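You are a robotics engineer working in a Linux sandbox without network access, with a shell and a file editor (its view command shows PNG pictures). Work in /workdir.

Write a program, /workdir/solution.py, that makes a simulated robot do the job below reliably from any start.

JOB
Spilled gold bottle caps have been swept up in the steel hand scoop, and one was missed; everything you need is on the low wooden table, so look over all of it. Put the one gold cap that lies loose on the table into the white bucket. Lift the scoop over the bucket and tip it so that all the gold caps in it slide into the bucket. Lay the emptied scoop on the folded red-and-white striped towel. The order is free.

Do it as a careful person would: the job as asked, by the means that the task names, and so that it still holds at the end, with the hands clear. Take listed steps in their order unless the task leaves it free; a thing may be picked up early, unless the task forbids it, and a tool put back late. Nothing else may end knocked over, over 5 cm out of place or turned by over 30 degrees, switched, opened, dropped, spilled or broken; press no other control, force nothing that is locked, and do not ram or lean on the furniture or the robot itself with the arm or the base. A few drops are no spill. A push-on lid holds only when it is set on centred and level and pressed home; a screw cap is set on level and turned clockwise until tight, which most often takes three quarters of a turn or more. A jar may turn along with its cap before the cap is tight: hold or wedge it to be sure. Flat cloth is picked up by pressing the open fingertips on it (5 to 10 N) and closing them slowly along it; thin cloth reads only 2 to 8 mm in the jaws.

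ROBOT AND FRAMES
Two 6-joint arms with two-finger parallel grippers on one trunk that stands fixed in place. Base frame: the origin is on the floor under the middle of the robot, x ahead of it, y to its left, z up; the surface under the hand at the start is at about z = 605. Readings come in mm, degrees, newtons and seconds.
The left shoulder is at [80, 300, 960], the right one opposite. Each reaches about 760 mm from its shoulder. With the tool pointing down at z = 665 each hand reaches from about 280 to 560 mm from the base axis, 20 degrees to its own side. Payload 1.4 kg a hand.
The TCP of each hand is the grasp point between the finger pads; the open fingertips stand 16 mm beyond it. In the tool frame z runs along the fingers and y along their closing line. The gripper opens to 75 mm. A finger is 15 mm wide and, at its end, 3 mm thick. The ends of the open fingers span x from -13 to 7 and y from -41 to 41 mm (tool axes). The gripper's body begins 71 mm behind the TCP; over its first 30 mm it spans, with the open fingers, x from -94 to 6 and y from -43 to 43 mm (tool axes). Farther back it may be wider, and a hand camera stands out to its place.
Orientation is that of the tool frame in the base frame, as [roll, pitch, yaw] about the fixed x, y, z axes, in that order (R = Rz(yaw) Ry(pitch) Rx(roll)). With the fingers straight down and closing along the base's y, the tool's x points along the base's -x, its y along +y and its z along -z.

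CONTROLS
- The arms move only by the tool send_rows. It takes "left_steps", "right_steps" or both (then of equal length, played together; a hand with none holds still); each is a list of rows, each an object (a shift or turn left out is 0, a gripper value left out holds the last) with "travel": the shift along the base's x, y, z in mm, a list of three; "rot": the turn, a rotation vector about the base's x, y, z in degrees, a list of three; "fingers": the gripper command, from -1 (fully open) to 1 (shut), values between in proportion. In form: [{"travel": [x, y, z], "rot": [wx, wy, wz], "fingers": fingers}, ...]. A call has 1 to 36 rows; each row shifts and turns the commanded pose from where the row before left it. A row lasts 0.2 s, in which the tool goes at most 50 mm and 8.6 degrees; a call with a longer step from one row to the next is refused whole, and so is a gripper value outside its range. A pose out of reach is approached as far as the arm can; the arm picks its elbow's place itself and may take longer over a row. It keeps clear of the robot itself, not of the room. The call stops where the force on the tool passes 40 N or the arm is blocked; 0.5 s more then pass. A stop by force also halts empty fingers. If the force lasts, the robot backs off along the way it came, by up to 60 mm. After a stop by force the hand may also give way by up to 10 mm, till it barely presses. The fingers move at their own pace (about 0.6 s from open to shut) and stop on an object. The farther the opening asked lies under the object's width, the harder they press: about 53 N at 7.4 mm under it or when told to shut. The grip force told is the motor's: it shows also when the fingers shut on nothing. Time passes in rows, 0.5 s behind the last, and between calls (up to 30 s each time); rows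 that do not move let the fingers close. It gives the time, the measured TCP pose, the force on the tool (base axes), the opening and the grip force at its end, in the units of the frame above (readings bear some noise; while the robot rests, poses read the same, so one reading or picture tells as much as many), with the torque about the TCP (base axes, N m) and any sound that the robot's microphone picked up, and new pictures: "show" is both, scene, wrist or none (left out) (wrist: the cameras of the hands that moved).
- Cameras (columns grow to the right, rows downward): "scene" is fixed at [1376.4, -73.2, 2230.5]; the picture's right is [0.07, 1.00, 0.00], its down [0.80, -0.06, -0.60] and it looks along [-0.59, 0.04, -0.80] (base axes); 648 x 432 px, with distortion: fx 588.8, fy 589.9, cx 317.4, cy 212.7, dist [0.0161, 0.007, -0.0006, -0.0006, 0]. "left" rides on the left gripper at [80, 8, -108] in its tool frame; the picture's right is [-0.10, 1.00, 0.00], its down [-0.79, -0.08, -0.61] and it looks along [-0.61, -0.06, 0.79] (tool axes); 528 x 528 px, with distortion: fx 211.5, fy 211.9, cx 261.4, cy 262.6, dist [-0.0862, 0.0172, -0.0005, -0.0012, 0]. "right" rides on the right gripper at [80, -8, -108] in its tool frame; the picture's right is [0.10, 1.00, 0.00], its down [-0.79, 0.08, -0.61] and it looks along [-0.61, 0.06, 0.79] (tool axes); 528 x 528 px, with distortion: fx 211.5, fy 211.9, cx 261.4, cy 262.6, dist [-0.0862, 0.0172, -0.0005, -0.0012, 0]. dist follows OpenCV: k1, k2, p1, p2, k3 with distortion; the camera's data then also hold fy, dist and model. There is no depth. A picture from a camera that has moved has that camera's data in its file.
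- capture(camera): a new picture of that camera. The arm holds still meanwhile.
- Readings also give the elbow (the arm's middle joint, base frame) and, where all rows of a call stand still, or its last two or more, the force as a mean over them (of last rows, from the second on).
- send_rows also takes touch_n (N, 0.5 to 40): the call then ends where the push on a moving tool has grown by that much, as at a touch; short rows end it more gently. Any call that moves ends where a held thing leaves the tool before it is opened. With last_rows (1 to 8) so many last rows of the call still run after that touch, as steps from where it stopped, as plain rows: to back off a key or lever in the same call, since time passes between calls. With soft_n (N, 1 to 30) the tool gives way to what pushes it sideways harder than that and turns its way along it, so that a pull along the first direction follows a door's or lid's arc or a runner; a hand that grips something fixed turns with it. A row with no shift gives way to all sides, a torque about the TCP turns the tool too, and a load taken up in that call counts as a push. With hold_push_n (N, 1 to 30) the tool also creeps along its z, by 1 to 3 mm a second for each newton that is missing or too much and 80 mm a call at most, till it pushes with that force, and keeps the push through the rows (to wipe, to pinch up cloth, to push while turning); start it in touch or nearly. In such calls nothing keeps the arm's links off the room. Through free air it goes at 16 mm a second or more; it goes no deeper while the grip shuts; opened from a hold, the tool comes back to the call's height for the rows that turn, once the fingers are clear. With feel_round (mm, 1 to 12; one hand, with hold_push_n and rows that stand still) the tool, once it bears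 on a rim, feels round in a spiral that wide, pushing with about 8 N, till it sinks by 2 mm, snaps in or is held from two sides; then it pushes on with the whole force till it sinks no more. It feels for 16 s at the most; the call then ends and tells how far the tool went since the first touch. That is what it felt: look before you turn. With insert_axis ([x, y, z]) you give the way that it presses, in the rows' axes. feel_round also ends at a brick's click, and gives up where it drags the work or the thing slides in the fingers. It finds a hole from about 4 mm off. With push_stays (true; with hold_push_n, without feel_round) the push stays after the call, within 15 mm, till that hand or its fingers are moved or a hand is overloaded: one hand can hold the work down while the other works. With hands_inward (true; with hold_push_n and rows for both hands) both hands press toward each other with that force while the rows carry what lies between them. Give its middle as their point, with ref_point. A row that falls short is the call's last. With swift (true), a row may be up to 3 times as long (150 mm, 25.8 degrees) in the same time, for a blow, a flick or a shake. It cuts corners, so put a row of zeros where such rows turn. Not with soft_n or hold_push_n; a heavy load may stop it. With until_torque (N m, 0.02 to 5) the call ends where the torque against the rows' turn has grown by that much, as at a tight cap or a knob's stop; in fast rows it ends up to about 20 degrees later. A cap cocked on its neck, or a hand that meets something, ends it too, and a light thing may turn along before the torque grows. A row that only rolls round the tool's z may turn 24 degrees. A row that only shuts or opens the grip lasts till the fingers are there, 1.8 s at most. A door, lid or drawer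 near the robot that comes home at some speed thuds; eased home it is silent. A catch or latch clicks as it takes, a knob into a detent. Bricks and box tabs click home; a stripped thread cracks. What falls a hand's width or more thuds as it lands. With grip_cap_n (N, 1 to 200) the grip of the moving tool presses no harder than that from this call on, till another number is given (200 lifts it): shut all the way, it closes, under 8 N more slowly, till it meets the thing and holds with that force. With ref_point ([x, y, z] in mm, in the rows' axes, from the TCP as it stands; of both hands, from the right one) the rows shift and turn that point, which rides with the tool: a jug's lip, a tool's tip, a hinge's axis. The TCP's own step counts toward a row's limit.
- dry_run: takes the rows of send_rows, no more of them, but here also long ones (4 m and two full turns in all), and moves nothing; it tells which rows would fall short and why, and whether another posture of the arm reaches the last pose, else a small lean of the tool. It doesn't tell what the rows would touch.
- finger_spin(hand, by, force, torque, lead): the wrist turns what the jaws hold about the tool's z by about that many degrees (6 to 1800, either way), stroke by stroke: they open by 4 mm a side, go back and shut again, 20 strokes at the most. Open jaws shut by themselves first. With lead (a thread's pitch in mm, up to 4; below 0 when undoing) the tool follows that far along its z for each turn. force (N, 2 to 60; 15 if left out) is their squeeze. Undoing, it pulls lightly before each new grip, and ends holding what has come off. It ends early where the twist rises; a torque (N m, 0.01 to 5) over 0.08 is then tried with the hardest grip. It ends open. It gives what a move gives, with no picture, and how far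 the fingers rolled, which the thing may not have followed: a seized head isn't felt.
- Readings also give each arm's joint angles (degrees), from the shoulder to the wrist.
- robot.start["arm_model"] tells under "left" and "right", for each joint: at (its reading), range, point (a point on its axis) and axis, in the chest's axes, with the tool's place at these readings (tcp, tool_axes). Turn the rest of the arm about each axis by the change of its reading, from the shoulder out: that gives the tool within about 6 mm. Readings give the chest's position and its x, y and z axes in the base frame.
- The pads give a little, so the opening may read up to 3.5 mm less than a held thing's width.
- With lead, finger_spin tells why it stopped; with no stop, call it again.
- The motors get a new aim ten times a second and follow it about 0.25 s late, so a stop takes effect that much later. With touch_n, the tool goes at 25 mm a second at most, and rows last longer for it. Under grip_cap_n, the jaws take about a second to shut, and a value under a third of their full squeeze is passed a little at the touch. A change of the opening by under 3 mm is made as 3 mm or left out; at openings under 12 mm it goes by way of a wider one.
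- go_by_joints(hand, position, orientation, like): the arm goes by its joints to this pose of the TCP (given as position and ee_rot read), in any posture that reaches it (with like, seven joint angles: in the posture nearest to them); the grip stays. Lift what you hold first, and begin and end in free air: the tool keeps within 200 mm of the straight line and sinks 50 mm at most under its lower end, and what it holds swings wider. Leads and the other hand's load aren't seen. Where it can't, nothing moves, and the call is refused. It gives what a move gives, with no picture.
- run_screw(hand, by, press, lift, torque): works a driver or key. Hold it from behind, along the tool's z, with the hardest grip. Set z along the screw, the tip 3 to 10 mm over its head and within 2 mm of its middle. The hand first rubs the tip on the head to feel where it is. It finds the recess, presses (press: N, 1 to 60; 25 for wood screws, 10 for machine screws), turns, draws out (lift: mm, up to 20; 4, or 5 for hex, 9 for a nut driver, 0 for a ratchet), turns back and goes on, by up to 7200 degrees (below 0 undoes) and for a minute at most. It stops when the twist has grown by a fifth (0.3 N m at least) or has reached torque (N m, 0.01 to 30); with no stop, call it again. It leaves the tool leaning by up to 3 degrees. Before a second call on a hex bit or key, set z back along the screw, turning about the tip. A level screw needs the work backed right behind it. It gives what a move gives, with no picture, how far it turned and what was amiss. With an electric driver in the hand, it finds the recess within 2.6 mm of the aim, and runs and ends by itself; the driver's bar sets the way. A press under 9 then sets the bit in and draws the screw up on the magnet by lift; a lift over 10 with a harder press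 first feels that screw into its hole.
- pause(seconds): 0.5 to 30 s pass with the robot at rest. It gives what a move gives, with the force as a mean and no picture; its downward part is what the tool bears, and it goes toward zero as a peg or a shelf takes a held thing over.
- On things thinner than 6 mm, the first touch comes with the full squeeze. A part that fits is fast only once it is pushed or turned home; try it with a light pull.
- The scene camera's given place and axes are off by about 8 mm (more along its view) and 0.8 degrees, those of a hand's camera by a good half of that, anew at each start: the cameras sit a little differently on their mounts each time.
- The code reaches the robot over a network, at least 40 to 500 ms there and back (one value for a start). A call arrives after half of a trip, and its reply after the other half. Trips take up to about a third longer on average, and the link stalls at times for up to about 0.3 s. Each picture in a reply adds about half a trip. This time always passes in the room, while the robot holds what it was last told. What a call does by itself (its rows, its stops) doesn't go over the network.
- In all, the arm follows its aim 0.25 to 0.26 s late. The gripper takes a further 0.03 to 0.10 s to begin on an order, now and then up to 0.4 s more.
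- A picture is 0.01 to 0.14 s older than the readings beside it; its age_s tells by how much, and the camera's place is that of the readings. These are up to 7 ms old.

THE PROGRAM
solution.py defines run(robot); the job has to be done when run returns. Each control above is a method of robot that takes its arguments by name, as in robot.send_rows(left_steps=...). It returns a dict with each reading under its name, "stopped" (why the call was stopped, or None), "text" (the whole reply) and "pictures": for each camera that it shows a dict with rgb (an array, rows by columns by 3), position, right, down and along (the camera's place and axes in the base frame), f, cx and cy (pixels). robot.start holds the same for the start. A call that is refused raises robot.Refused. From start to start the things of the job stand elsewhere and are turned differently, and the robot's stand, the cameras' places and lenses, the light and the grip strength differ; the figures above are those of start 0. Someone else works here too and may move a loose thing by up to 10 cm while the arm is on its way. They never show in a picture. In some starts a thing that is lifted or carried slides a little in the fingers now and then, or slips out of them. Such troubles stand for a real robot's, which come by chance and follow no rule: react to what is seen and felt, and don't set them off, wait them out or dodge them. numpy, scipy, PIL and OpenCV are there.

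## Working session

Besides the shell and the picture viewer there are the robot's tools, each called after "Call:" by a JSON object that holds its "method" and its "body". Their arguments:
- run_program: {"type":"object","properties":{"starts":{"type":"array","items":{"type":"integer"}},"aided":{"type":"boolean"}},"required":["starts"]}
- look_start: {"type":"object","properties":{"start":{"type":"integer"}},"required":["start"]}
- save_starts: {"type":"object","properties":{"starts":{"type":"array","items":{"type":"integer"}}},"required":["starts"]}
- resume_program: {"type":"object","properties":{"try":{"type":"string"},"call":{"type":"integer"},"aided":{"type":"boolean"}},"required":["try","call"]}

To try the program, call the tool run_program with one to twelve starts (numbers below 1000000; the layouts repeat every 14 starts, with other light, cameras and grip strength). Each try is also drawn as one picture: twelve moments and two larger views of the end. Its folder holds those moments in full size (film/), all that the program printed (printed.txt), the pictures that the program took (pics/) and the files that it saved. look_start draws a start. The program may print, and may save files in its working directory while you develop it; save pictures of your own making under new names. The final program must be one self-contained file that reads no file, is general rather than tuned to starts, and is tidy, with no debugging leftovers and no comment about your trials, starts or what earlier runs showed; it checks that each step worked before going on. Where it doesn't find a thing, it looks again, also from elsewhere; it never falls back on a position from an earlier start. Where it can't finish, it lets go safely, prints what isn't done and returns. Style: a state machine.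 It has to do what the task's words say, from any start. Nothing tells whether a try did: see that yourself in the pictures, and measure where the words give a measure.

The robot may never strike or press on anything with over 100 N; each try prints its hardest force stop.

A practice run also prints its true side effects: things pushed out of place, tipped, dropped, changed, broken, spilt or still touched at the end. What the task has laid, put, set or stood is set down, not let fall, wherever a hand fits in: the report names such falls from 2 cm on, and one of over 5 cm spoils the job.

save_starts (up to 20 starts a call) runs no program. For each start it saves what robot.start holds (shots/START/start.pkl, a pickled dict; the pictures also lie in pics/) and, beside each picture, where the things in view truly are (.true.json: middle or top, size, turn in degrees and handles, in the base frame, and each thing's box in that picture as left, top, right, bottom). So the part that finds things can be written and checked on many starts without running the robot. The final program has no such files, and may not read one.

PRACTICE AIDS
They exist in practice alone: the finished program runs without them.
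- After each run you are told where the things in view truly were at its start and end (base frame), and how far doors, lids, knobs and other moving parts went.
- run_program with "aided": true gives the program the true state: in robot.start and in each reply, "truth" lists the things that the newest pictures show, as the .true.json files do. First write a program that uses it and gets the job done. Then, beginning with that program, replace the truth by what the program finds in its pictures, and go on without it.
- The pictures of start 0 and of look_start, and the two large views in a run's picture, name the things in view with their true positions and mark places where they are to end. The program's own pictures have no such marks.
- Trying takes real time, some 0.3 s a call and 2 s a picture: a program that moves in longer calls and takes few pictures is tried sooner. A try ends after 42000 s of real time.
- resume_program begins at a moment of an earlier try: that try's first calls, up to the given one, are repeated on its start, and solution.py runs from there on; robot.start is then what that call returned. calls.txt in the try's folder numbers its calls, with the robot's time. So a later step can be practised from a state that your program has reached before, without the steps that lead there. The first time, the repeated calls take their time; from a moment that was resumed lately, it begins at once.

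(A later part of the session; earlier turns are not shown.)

View /workdir/pics/scenes0.png

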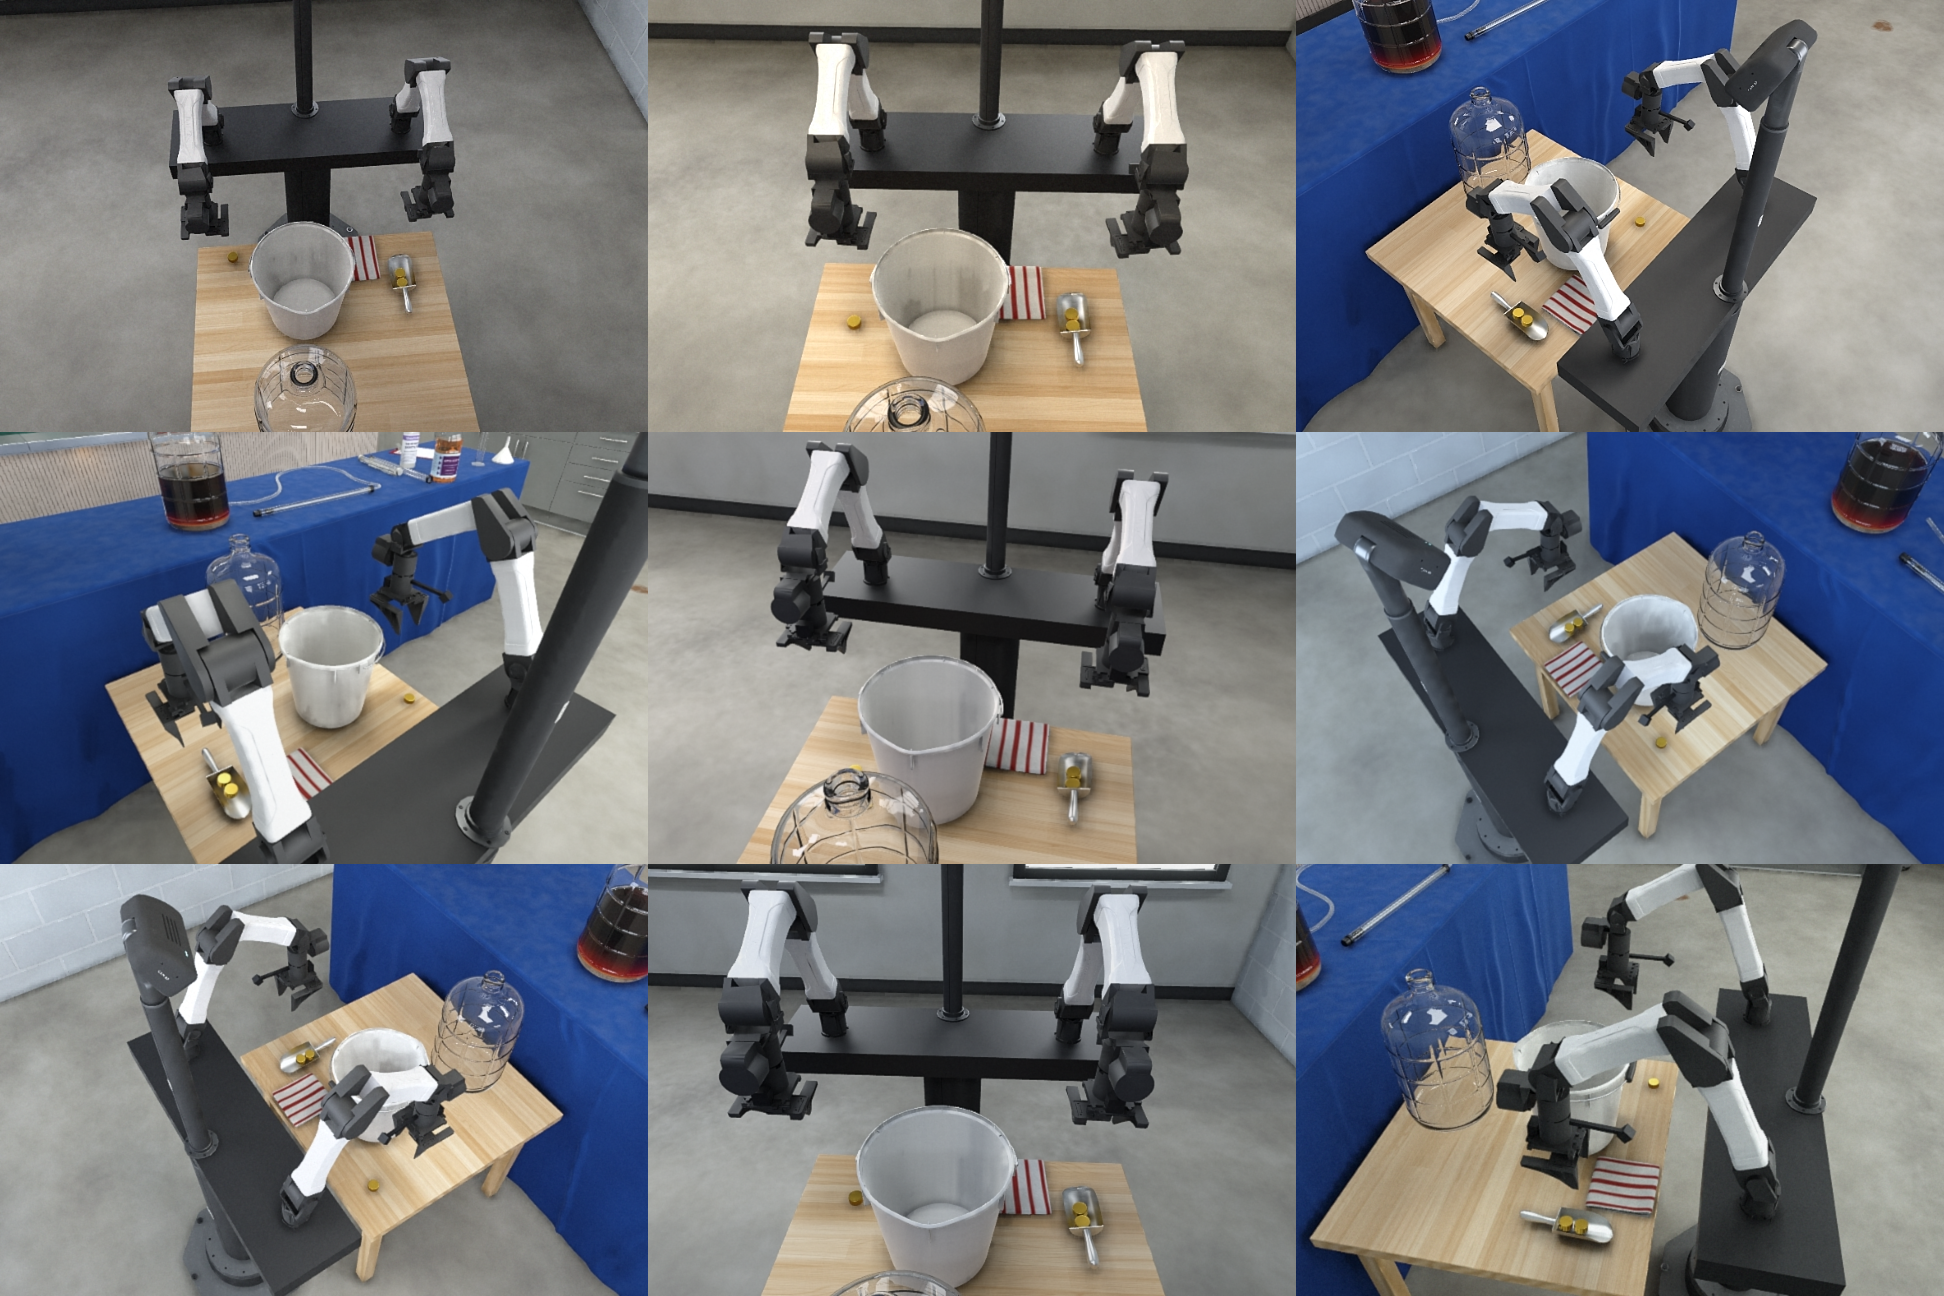

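View /workdir/pics/scenes1.png

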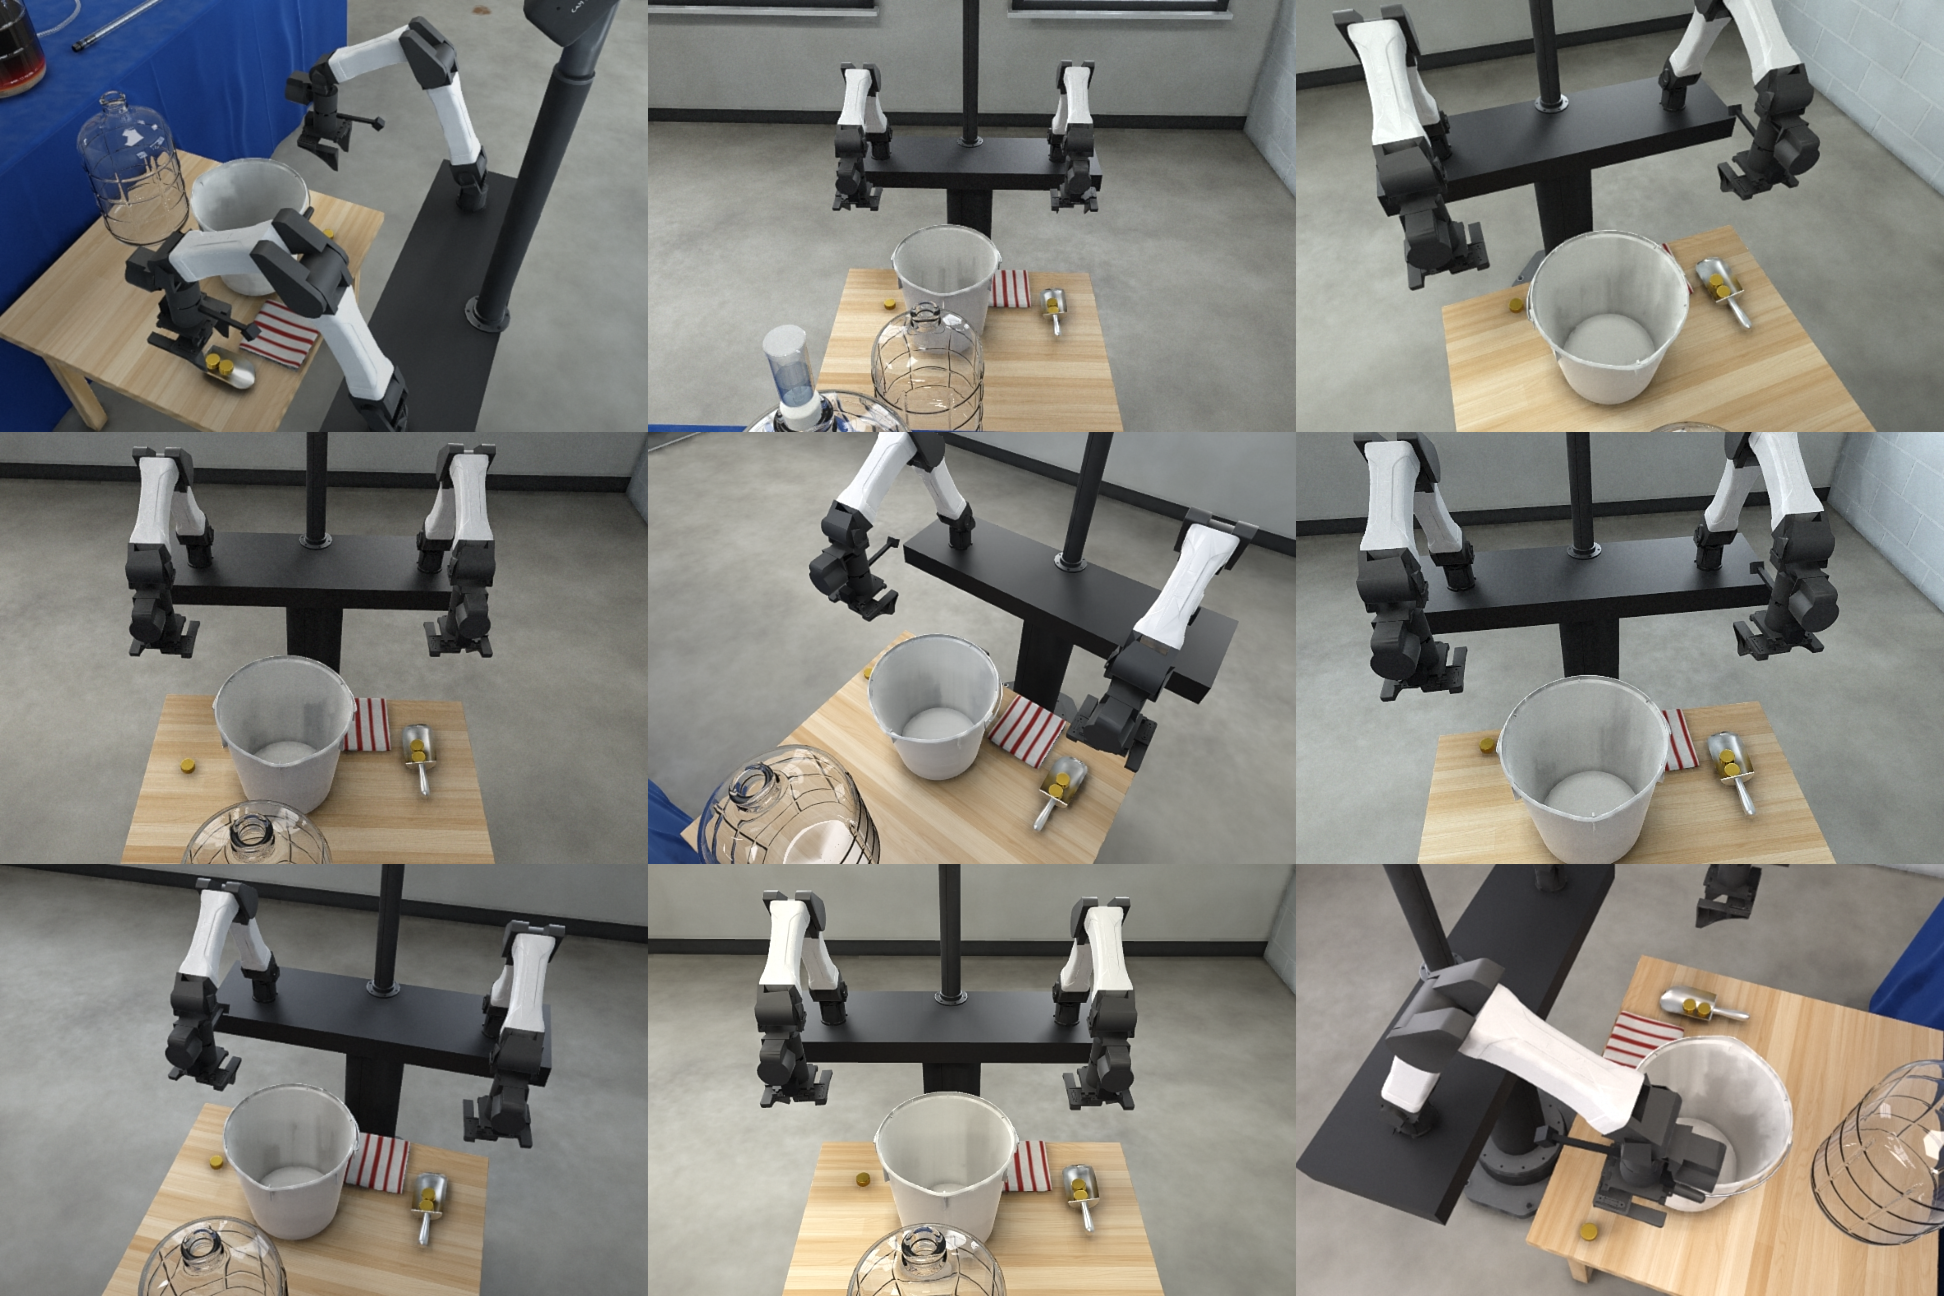

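```bash
cd /workdir; python3 -c "
from PIL import Image
for cam in ('left','right'):
  W=Image.new('RGB',(400*5,400*3))
  for i in range(15):
    W.paste(Image.open(f'shots/{i}/pics/000_{cam}.png').resize((400,400),Image.LANCZOS),((i%5)*400,(i//5)*400))
  W.save(f'pics/{cam}s.png')
im=Image.open('shots/8/pics/000_scene.png').crop((210,320,340,400)).resize((1040,640),Image.BICUBIC)
im2=Image.open('shots/2/pics/000_left.png').crop((200,100,360,280)).resize((640*160//180,640),Image.BICUBIC)
W=Image.new('RGB',(1040+570,640)); W.paste(im,(0,0)); W.paste(im2,(1040,0)); W.save('pics/scoop_zoom.png')
"

```

```text
(no output)
```

View /workdir/pics/lefts.png

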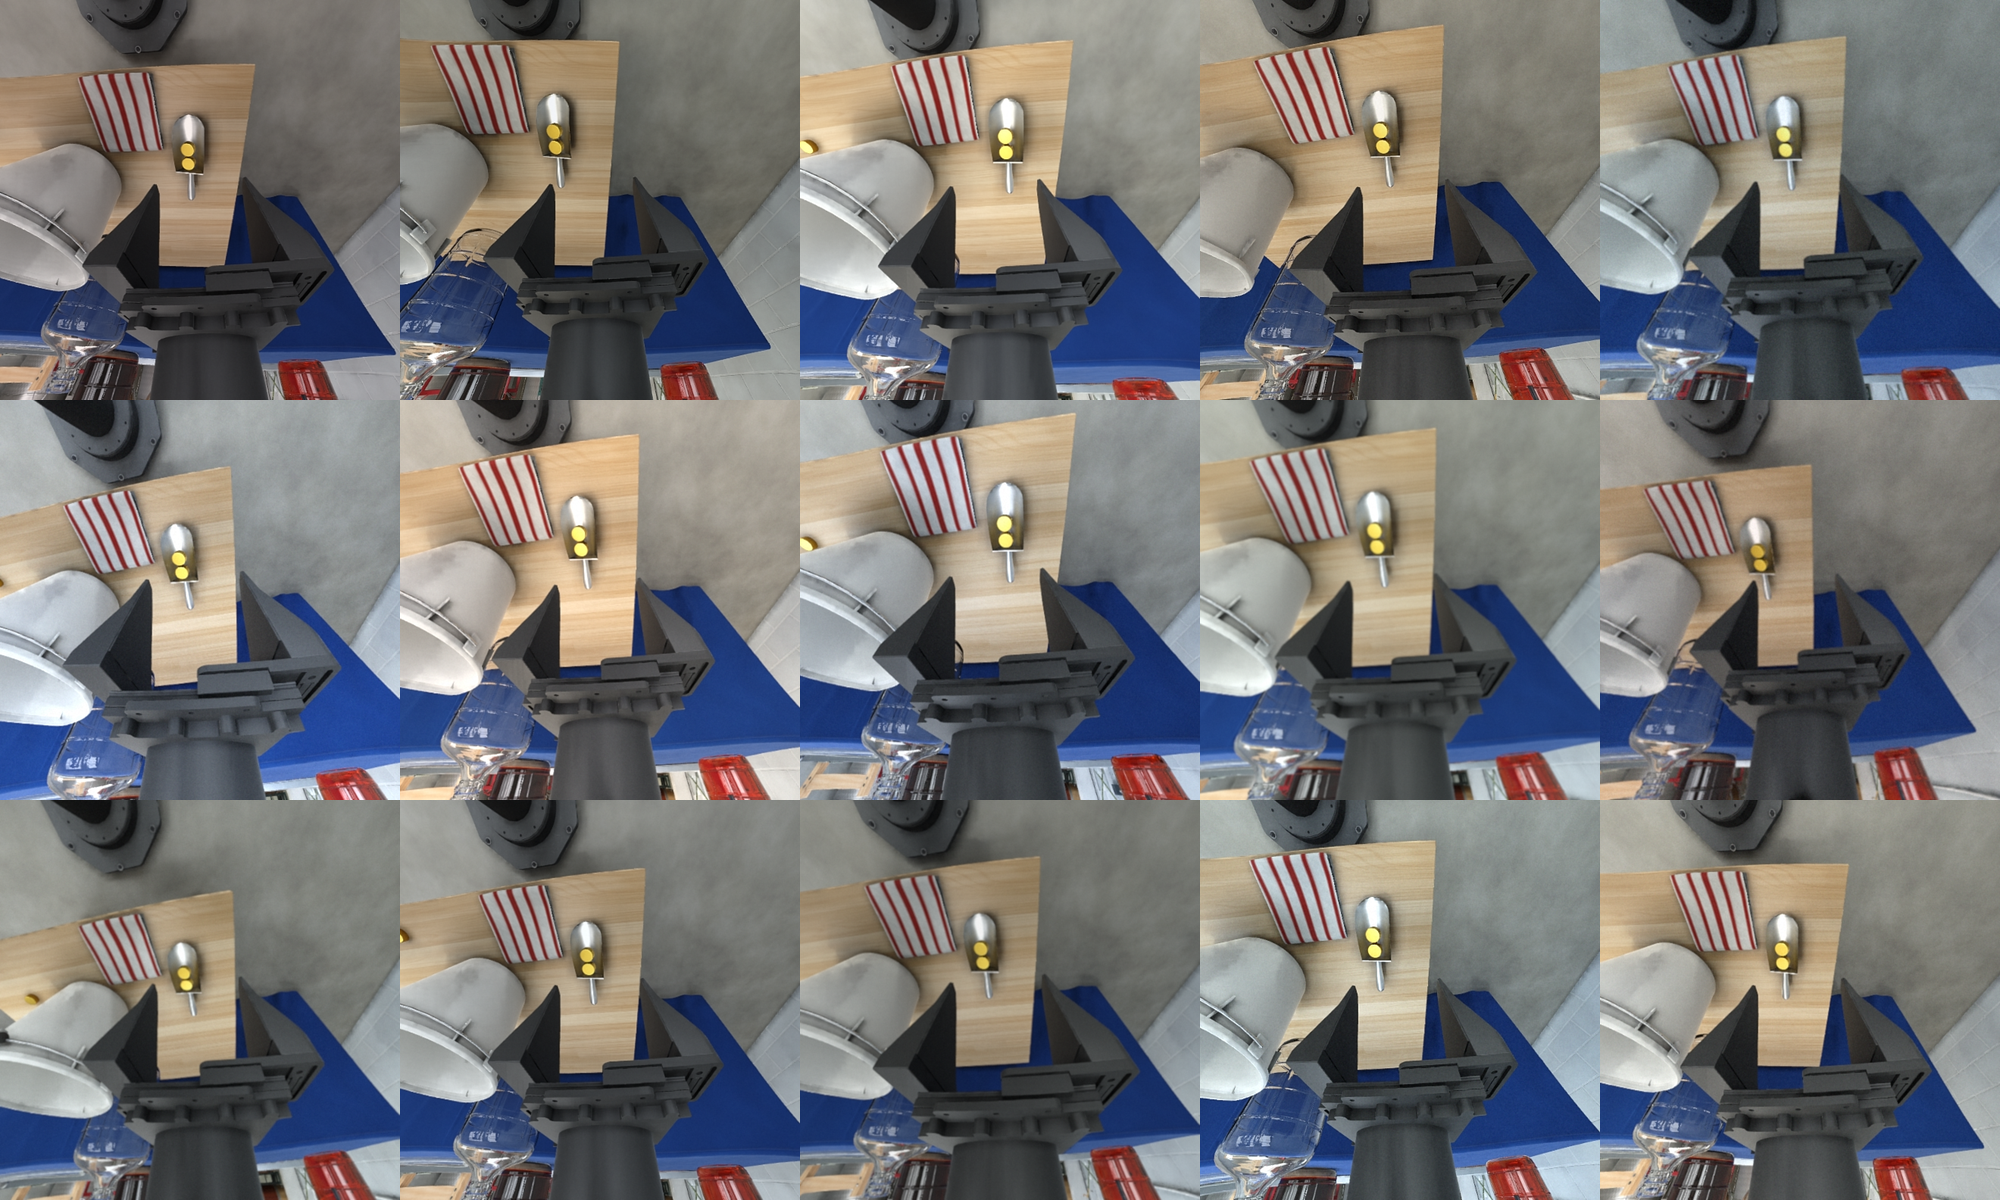

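View /workdir/pics/rights.png

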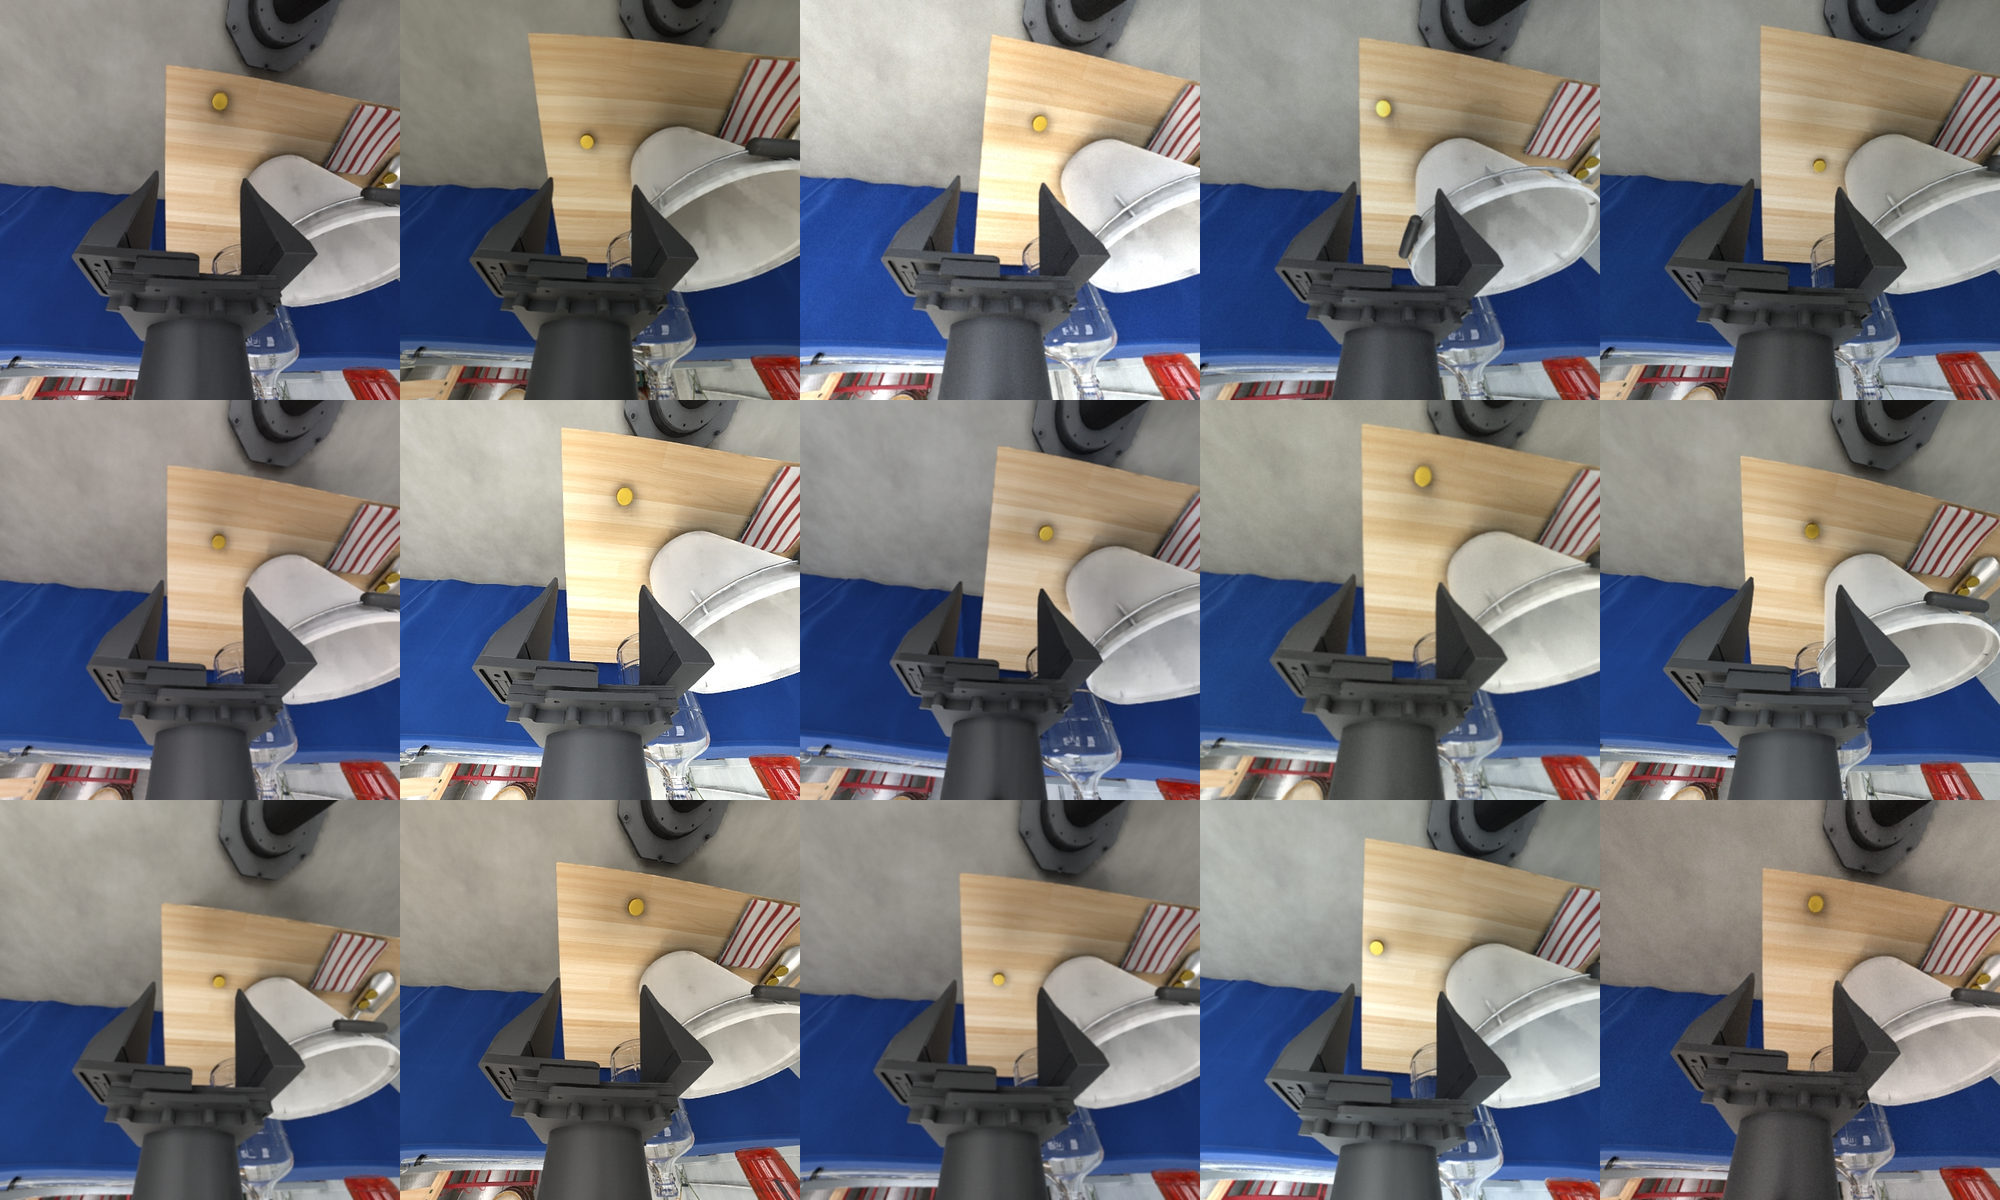

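View /workdir/pics/scoop_zoom.png

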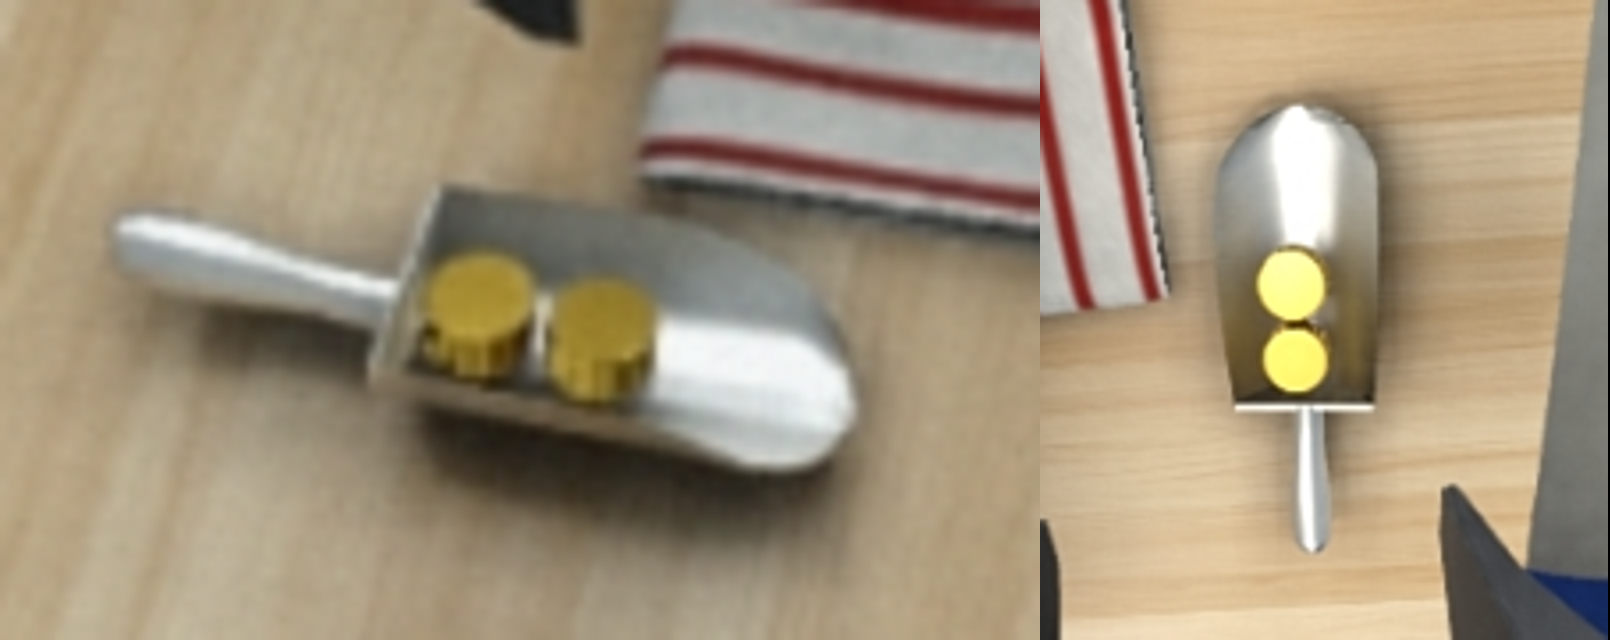

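```bash
mkdir -p /workdir/dev && cd /workdir/dev && cat > common.py <<'EOF'
import json,pickle,numpy as np,cv2
from scipy.spatial.transform import Rotation as Rot
from scipy.optimize import least_squares
np.set_printoptions(precision=1,suppress=True,linewidth=200)
def load(s):
    st=pickle.load(open(f'/workdir/shots/{s}/start.pkl','rb'))
    tr={c:json.load(open(f'/workdir/shots/{s}/pics/000_{c}.true.json'))['things'] for c in ('scene','left','right')}
    return st,tr
class Cam:
    def __init__(s,p):
        s.p=np.array(p['position'],float)
        R=np.array([p['right'],p['down'],p['along']],float).T
        u,_,v=np.linalg.svd(R); s.R=u@v
        s.K=np.array([[p['f'],0,p['cx']],[0,p.get('fy',p['f']),p['cy']],[0,0,1.]])
        s.d=np.array(p.get('dist',np.zeros(5)),float); s.rgb=p.get('rgb')
    def moved(s,x):
        import copy
        c=copy.copy(s); c.p=s.p+x[:3]; c.R=Rot.from_rotvec(np.radians(x[3:6])).as_matrix()@s.R; return c
    def proj(s,P):
        q=(np.atleast_2d(P)-s.p)@s.R
        x,y=q[:,0]/q[:,2],q[:,1]/q[:,2]; r=x*x+y*y; k1,k2,p1,p2,k3=s.d
        g=1+k1*r+k2*r*r+k3*r**3
        u=x*g+2*p1*x*y+p2*(r+2*x*x); v=y*g+p1*(r+2*y*y)+2*p2*x*y
        o=np.c_[u*s.K[0,0]+s.K[0,2],v*s.K[1,1]+s.K[1,2]]
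        o[q[:,2]<=1]=-1e4
        return o
    def ray(s,uv):
        n=cv2.undistortPointsIter(np.array(uv,float).reshape(-1,1,2),s.K,s.d,None,None,(3,50,1e-9)).reshape(-1,2)
        return np.c_[n,np.ones(len(n))]@s.R.T
    def on(s,uv,z):
        r=s.ray(uv); return s.p+r*((z-s.p[2])/r[:,2:])
def rpy(a): return Rot.from_euler('xyz',a,degrees=True).as_matrix()
EOF
cat > a1.py <<'EOF'
from common import *
for s in range(20):
    st,tr=load(s)
    out=f'{s:2d} '
    for c in ('scene','left','right'):
        cam=Cam(st['pictures'][c])
        es=[]
        for t in tr[c]:
            if t['name']=='spare screw cap':
                b=t['box']; P=cam.on([(b[0]+b[2])/2,(b[1]+b[3])/2],t['centre'][2])[0]
                if c=='scene' or (t['centre'][1]>0)==(c=='left'): es.append((P-t['centre'])[:2])
        out+=f'{c} {np.mean(es,0)} '
        if c!='scene':
            R=rpy(st[c+'_ee_rot']); out+=f'm{R.T@(cam.p-st[c+"_position"])} f{cam.K[0,0]} | '
    print(out)
st,tr=load(2)
for t in tr['left']: print(t['name'],t['box'])
EOF
python3 a1.py
cd ..; python3 -c "
from PIL import Image
a=Image.open('shots/8/pics/000_scene.png').crop((180,110,520,340)).resize((1020,690),Image.BICUBIC)
b=Image.open('shots/7/pics/000_scene.png').crop((400,20,540,280)).resize((372,690),Image.BICUBIC)
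c=Image.open('shots/8/pics/000_scene.png').crop((270,0,400,150)).resize((598,690),Image.BICUBIC)
W=Image.new('RGB',(1990,690));W.paste(a,(0,0));W.paste(b,(1020,0));W.paste(c,(1392,0));W.point(lambda v:255*(v/255)**.6).save('pics/arm.png')"
```

```text
Traceback (most recent call last):
  File "/workdir/dev/a1.py", line 10, in <module>
    b=t['box']; P=cam.on([(b[0]+b[2])/2,(b[1]+b[3])/2],t['centre'][2])[0]
      ~^^^^^^^
KeyError: 'box'
```

View /workdir/pics/arm.png

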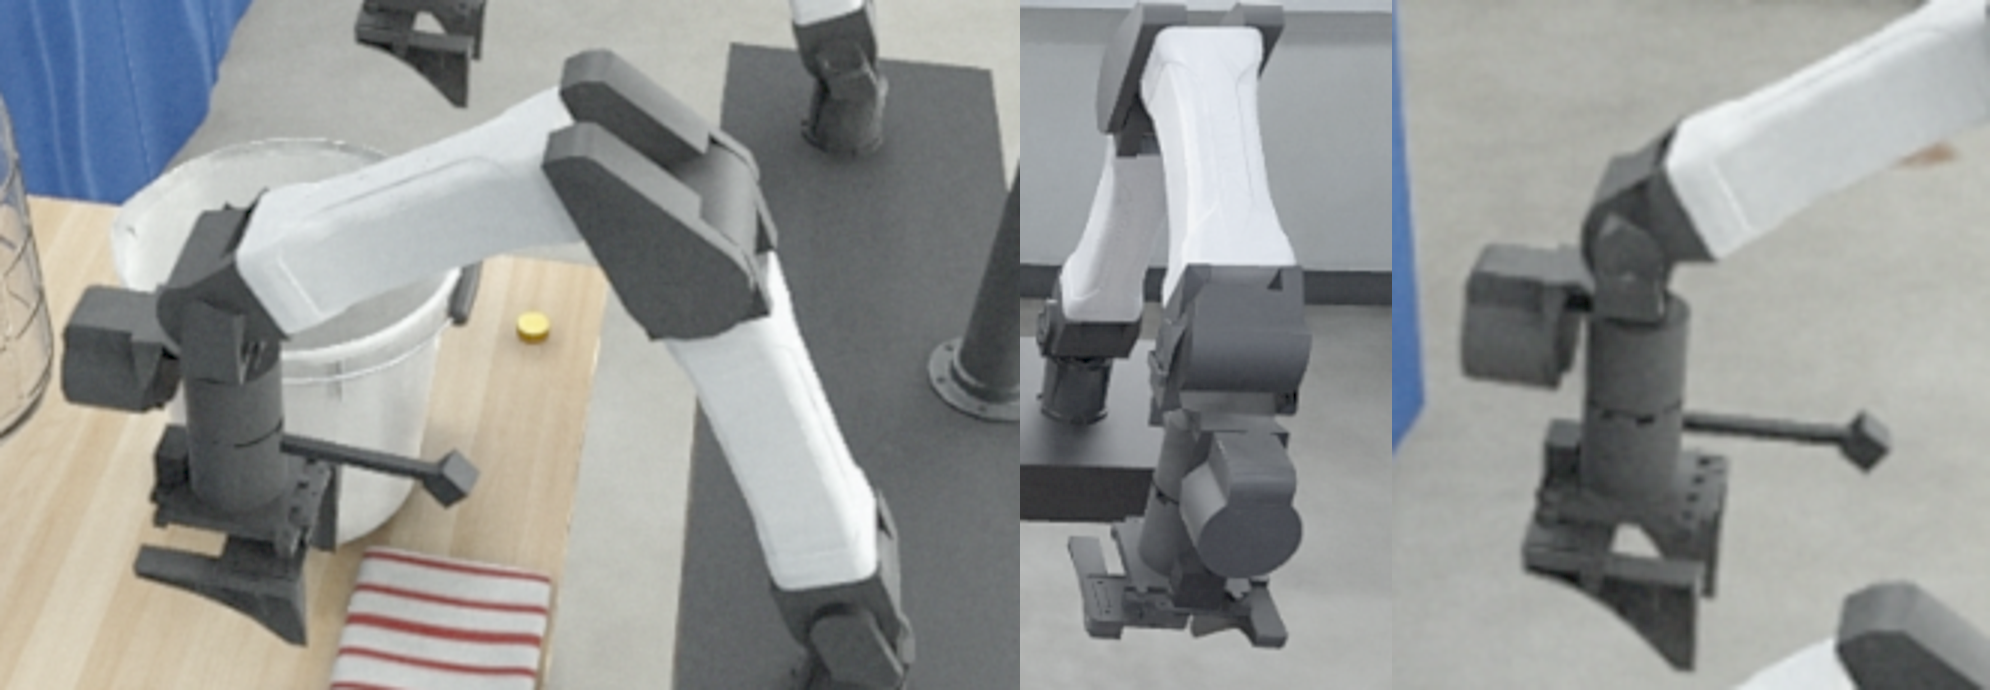

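```bash
cd /workdir/dev; sed -i "s/if t\['name'\]=='spare screw cap':/if t['name']=='spare screw cap' and 'box' in t:/; s/print(t\['name'\],t\['box'\])/print(t['name'],t.get('box'))/" a1.py; python3 a1.py; python3 -c "
from common import *
for s in range(20):
    st,tr=load(s)
    for c in tr:
        for t in tr[c]:
            if 'box' not in t: print(s,c,t)
" | head -5
```

```text
 0 scene [-19.1  -1.3] left [-14.4   4.3] m[  80.6    7.5 -108.2] f211.5 | right [-3.2  2.6] m[  80.2   -7.5 -107.6] f211.5 | 
 1 scene [-5.4 11.2] left [-8.2 -5.8] m[  79.     7.6 -108.5] f211.5 | right [-6.1  0.2] m[  79.8   -8.1 -107.6] f211.5 | 
 2 scene [17.5 -5.7] left [17.1  0.7] m[  78.9    8.1 -108.2] f211.5 | right [-1.1 -4.2] m[  79.    -8.2 -108. ] f211.5 | 
 3 scene [1.  6.3] left [-6.2 -0.7] m[  79.     7.5 -108.4] f211.5 | right [ 6.4 -9.7] m[  79.8   -8.5 -107.7] f211.5 | 
 4 scene [ 1. -3.] left [6.1 2. ] m[  78.9    7.5 -108.5] f211.5 | right [ -7.3 -10.6] m[  79.9   -8.8 -107.5] f211.5 | 
 5 scene [-15.1  -7.7] left [ 16.9 -11. ] m[  79.3    8.5 -108.4] f211.5 | right [-3.8 13. ] m[  79.6   -7.8 -107.5] f211.5 | 
 6 scene [8.3 4. ] left [ 0.8 -3.8] m[  79.9    7.3 -108.8] f211.5 | right [-10.7   4.6] m[  80.    -7.8 -107.5] f211.5 | 
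 7 scene [26.8 -4.5] left [-20.3   4.9] m[  81.8    6.9 -107.1] f211.5 | right [12.2 17.6] m[  80.1   -8.  -107.8] f211.5 | 
 8 scene [ 21.3 -26.8] left [ -8.2 -12.3] m[  80.3    8.5 -108.5] f211.5 | right [-15.3   4.7] m[  79.1   -7.6 -107.7] f211.5 | 
 9 scene [-2.9  3.7] left [-16.6  -4.9] m[  79.2    8.8 -108.5] f211.5 | right [-6.3  1.4] m[  79.3   -7.9 -107.6] f211.5 | 
10 scene [-5.6 28.3] left [-2.2 -0.8] m[  80.1    8.6 -108.5] f211.5 | right [23.8 -3.8] m[  79.6   -7.2 -107.8] f211.5 | 
11 scene [  0.2 -12.4] left [4.9 1.4] m[  79.4    7.  -108.6] f211.5 | right [-7.4 -5.2] m[  80.4   -8.3 -107.6] f211.5 | 
12 scene [-15.5 -29.1] left [-21.9  -4.5] m[  79.3    8.4 -108.5] f211.5 | right [15.4 -0.9] m[  79.    -7.8 -107.5] f211.5 | 
13 scene [1.6 2.4] left [  1.8 -14.1] m[  79.7    7.5 -108.5] f211.5 | right [11.   4.1] m[  80.1   -7.7 -107.8] f211.5 | 
14 scene [ 0.6 -1.1] left [-13.6   0.3] m[  79.6    7.3 -108.4] f211.5 | right [ 3.6 -0.9] m[  80.3   -8.1 -107.9] f211.5 | 
15 scene [-2.4 27. ] left [-6.3 -5.3] m[  78.7    7.3 -108.6] f211.5 | right [-6.9  5.3] m[  79.6   -8.3 -107.9] f211.5 | 
16 scene [-10.8  -0.2] left [6.  1.8] m[  80.8    7.9 -108.6] f211.5 | right [-3.1 -4.3] m[  79.9   -7.  -107.3] f211.5 | 
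17 scene [-9.1  4.5] left [-5.8 -1.7] m[  80.2    7.  -108.5] f211.5 | right [ 1.7 -6.4] m[  80.3   -7.7 -107.8] f211.5 | 
18 scene [-4.  -8.2] left [11.3  1.9] m[  78.8    8.1 -108.3] f211.5 | right [-8.5 -9.5] m[  79.6   -8.4 -107.7] f211.5 | 
19 scene [-8.6  6.7] left [22.1 -1.7] m[  79.7    7.2 -108.4] f211.5 | right [-4.3  0.2] m[  80.5   -7.9 -107.7] f211.5 | 
spare screw cap [-2, 184, 25, 203]
bucket [-12, 182, 180, 400]
flour scoop [248, 130, 296, 256]
spare screw cap [263, 190, 282, 210]
spare screw cap [261, 169, 282, 190]
folded tea towel [114, 72, 238, 194]
bucket handle [-12, 215, 131, 320]
0 left {'name': 'spare screw cap', 'centre': [353.0, -267.0, 613.0], 'size': [32.0, 32.0, 16.0], 'yaw': -49.0, 'tilt': 0, 'foot_top_z': [605.0, 621.0]}
1 left {'name': 'spare screw cap', 'centre': [444.0, -321.0, 613.0], 'size': [32.0, 32.0, 16.0], 'yaw': -10.0, 'tilt': 0, 'foot_top_z': [605.0, 621.0]}
1 right {'name': 'spare screw cap', 'centre': [450.0, 208.0, 622.0], 'size': [32.0, 32.0, 16.0], 'yaw': -90.0, 'tilt': 8, 'foot_top_z': [612.0, 632.0]}
1 right {'name': 'spare screw cap', 'centre': [414.0, 209.0, 621.0], 'size': [32.0, 32.0, 16.0], 'yaw': -90.0, 'tilt': 11, 'foot_top_z': [610.0, 632.0]}
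2 right {'name': 'spare screw cap', 'centre': [450.0, 308.0, 622.0], 'size': [32.0, 32.0, 16.0], 'yaw': -90.0, 'tilt': 8, 'foot_top_z': [612.0, 632.0]}
```

```bash
cd /workdir/dev; cat > a2.py <<'EOF'
from common import *
def top(cam,z=605,x0=200,x1=1200,y0=-500,y1=550,res=2):
    X,Y=np.meshgrid(np.arange(x0,x1,res),np.arange(y0,y1,res),indexing='ij')
    uv=cam.proj(np.c_[X.ravel(),Y.ravel(),np.full(X.size,z)]).astype(np.float32).reshape(*X.shape,2)
    return cv2.remap(cam.rgb,uv[...,0],uv[...,1],cv2.INTER_LINEAR)
if __name__=='__main__':
    ims=[]
    for s in (4,11):
        st,tr=load(s)
        row=[]
        for c in ('scene','left','right'):
            im=top(Cam(st['pictures'][c]))
            for k in range(0,525,50): im[:,k]//=2; 
            for k in range(0,500,50): im[k]//=2
            row.append(im)
        ims.append(np.hstack(row))
    cv2.imwrite('../pics/top.png',np.vstack(ims)[...,::-1])
EOF
python3 a2.py
```

```text
(no output)
```

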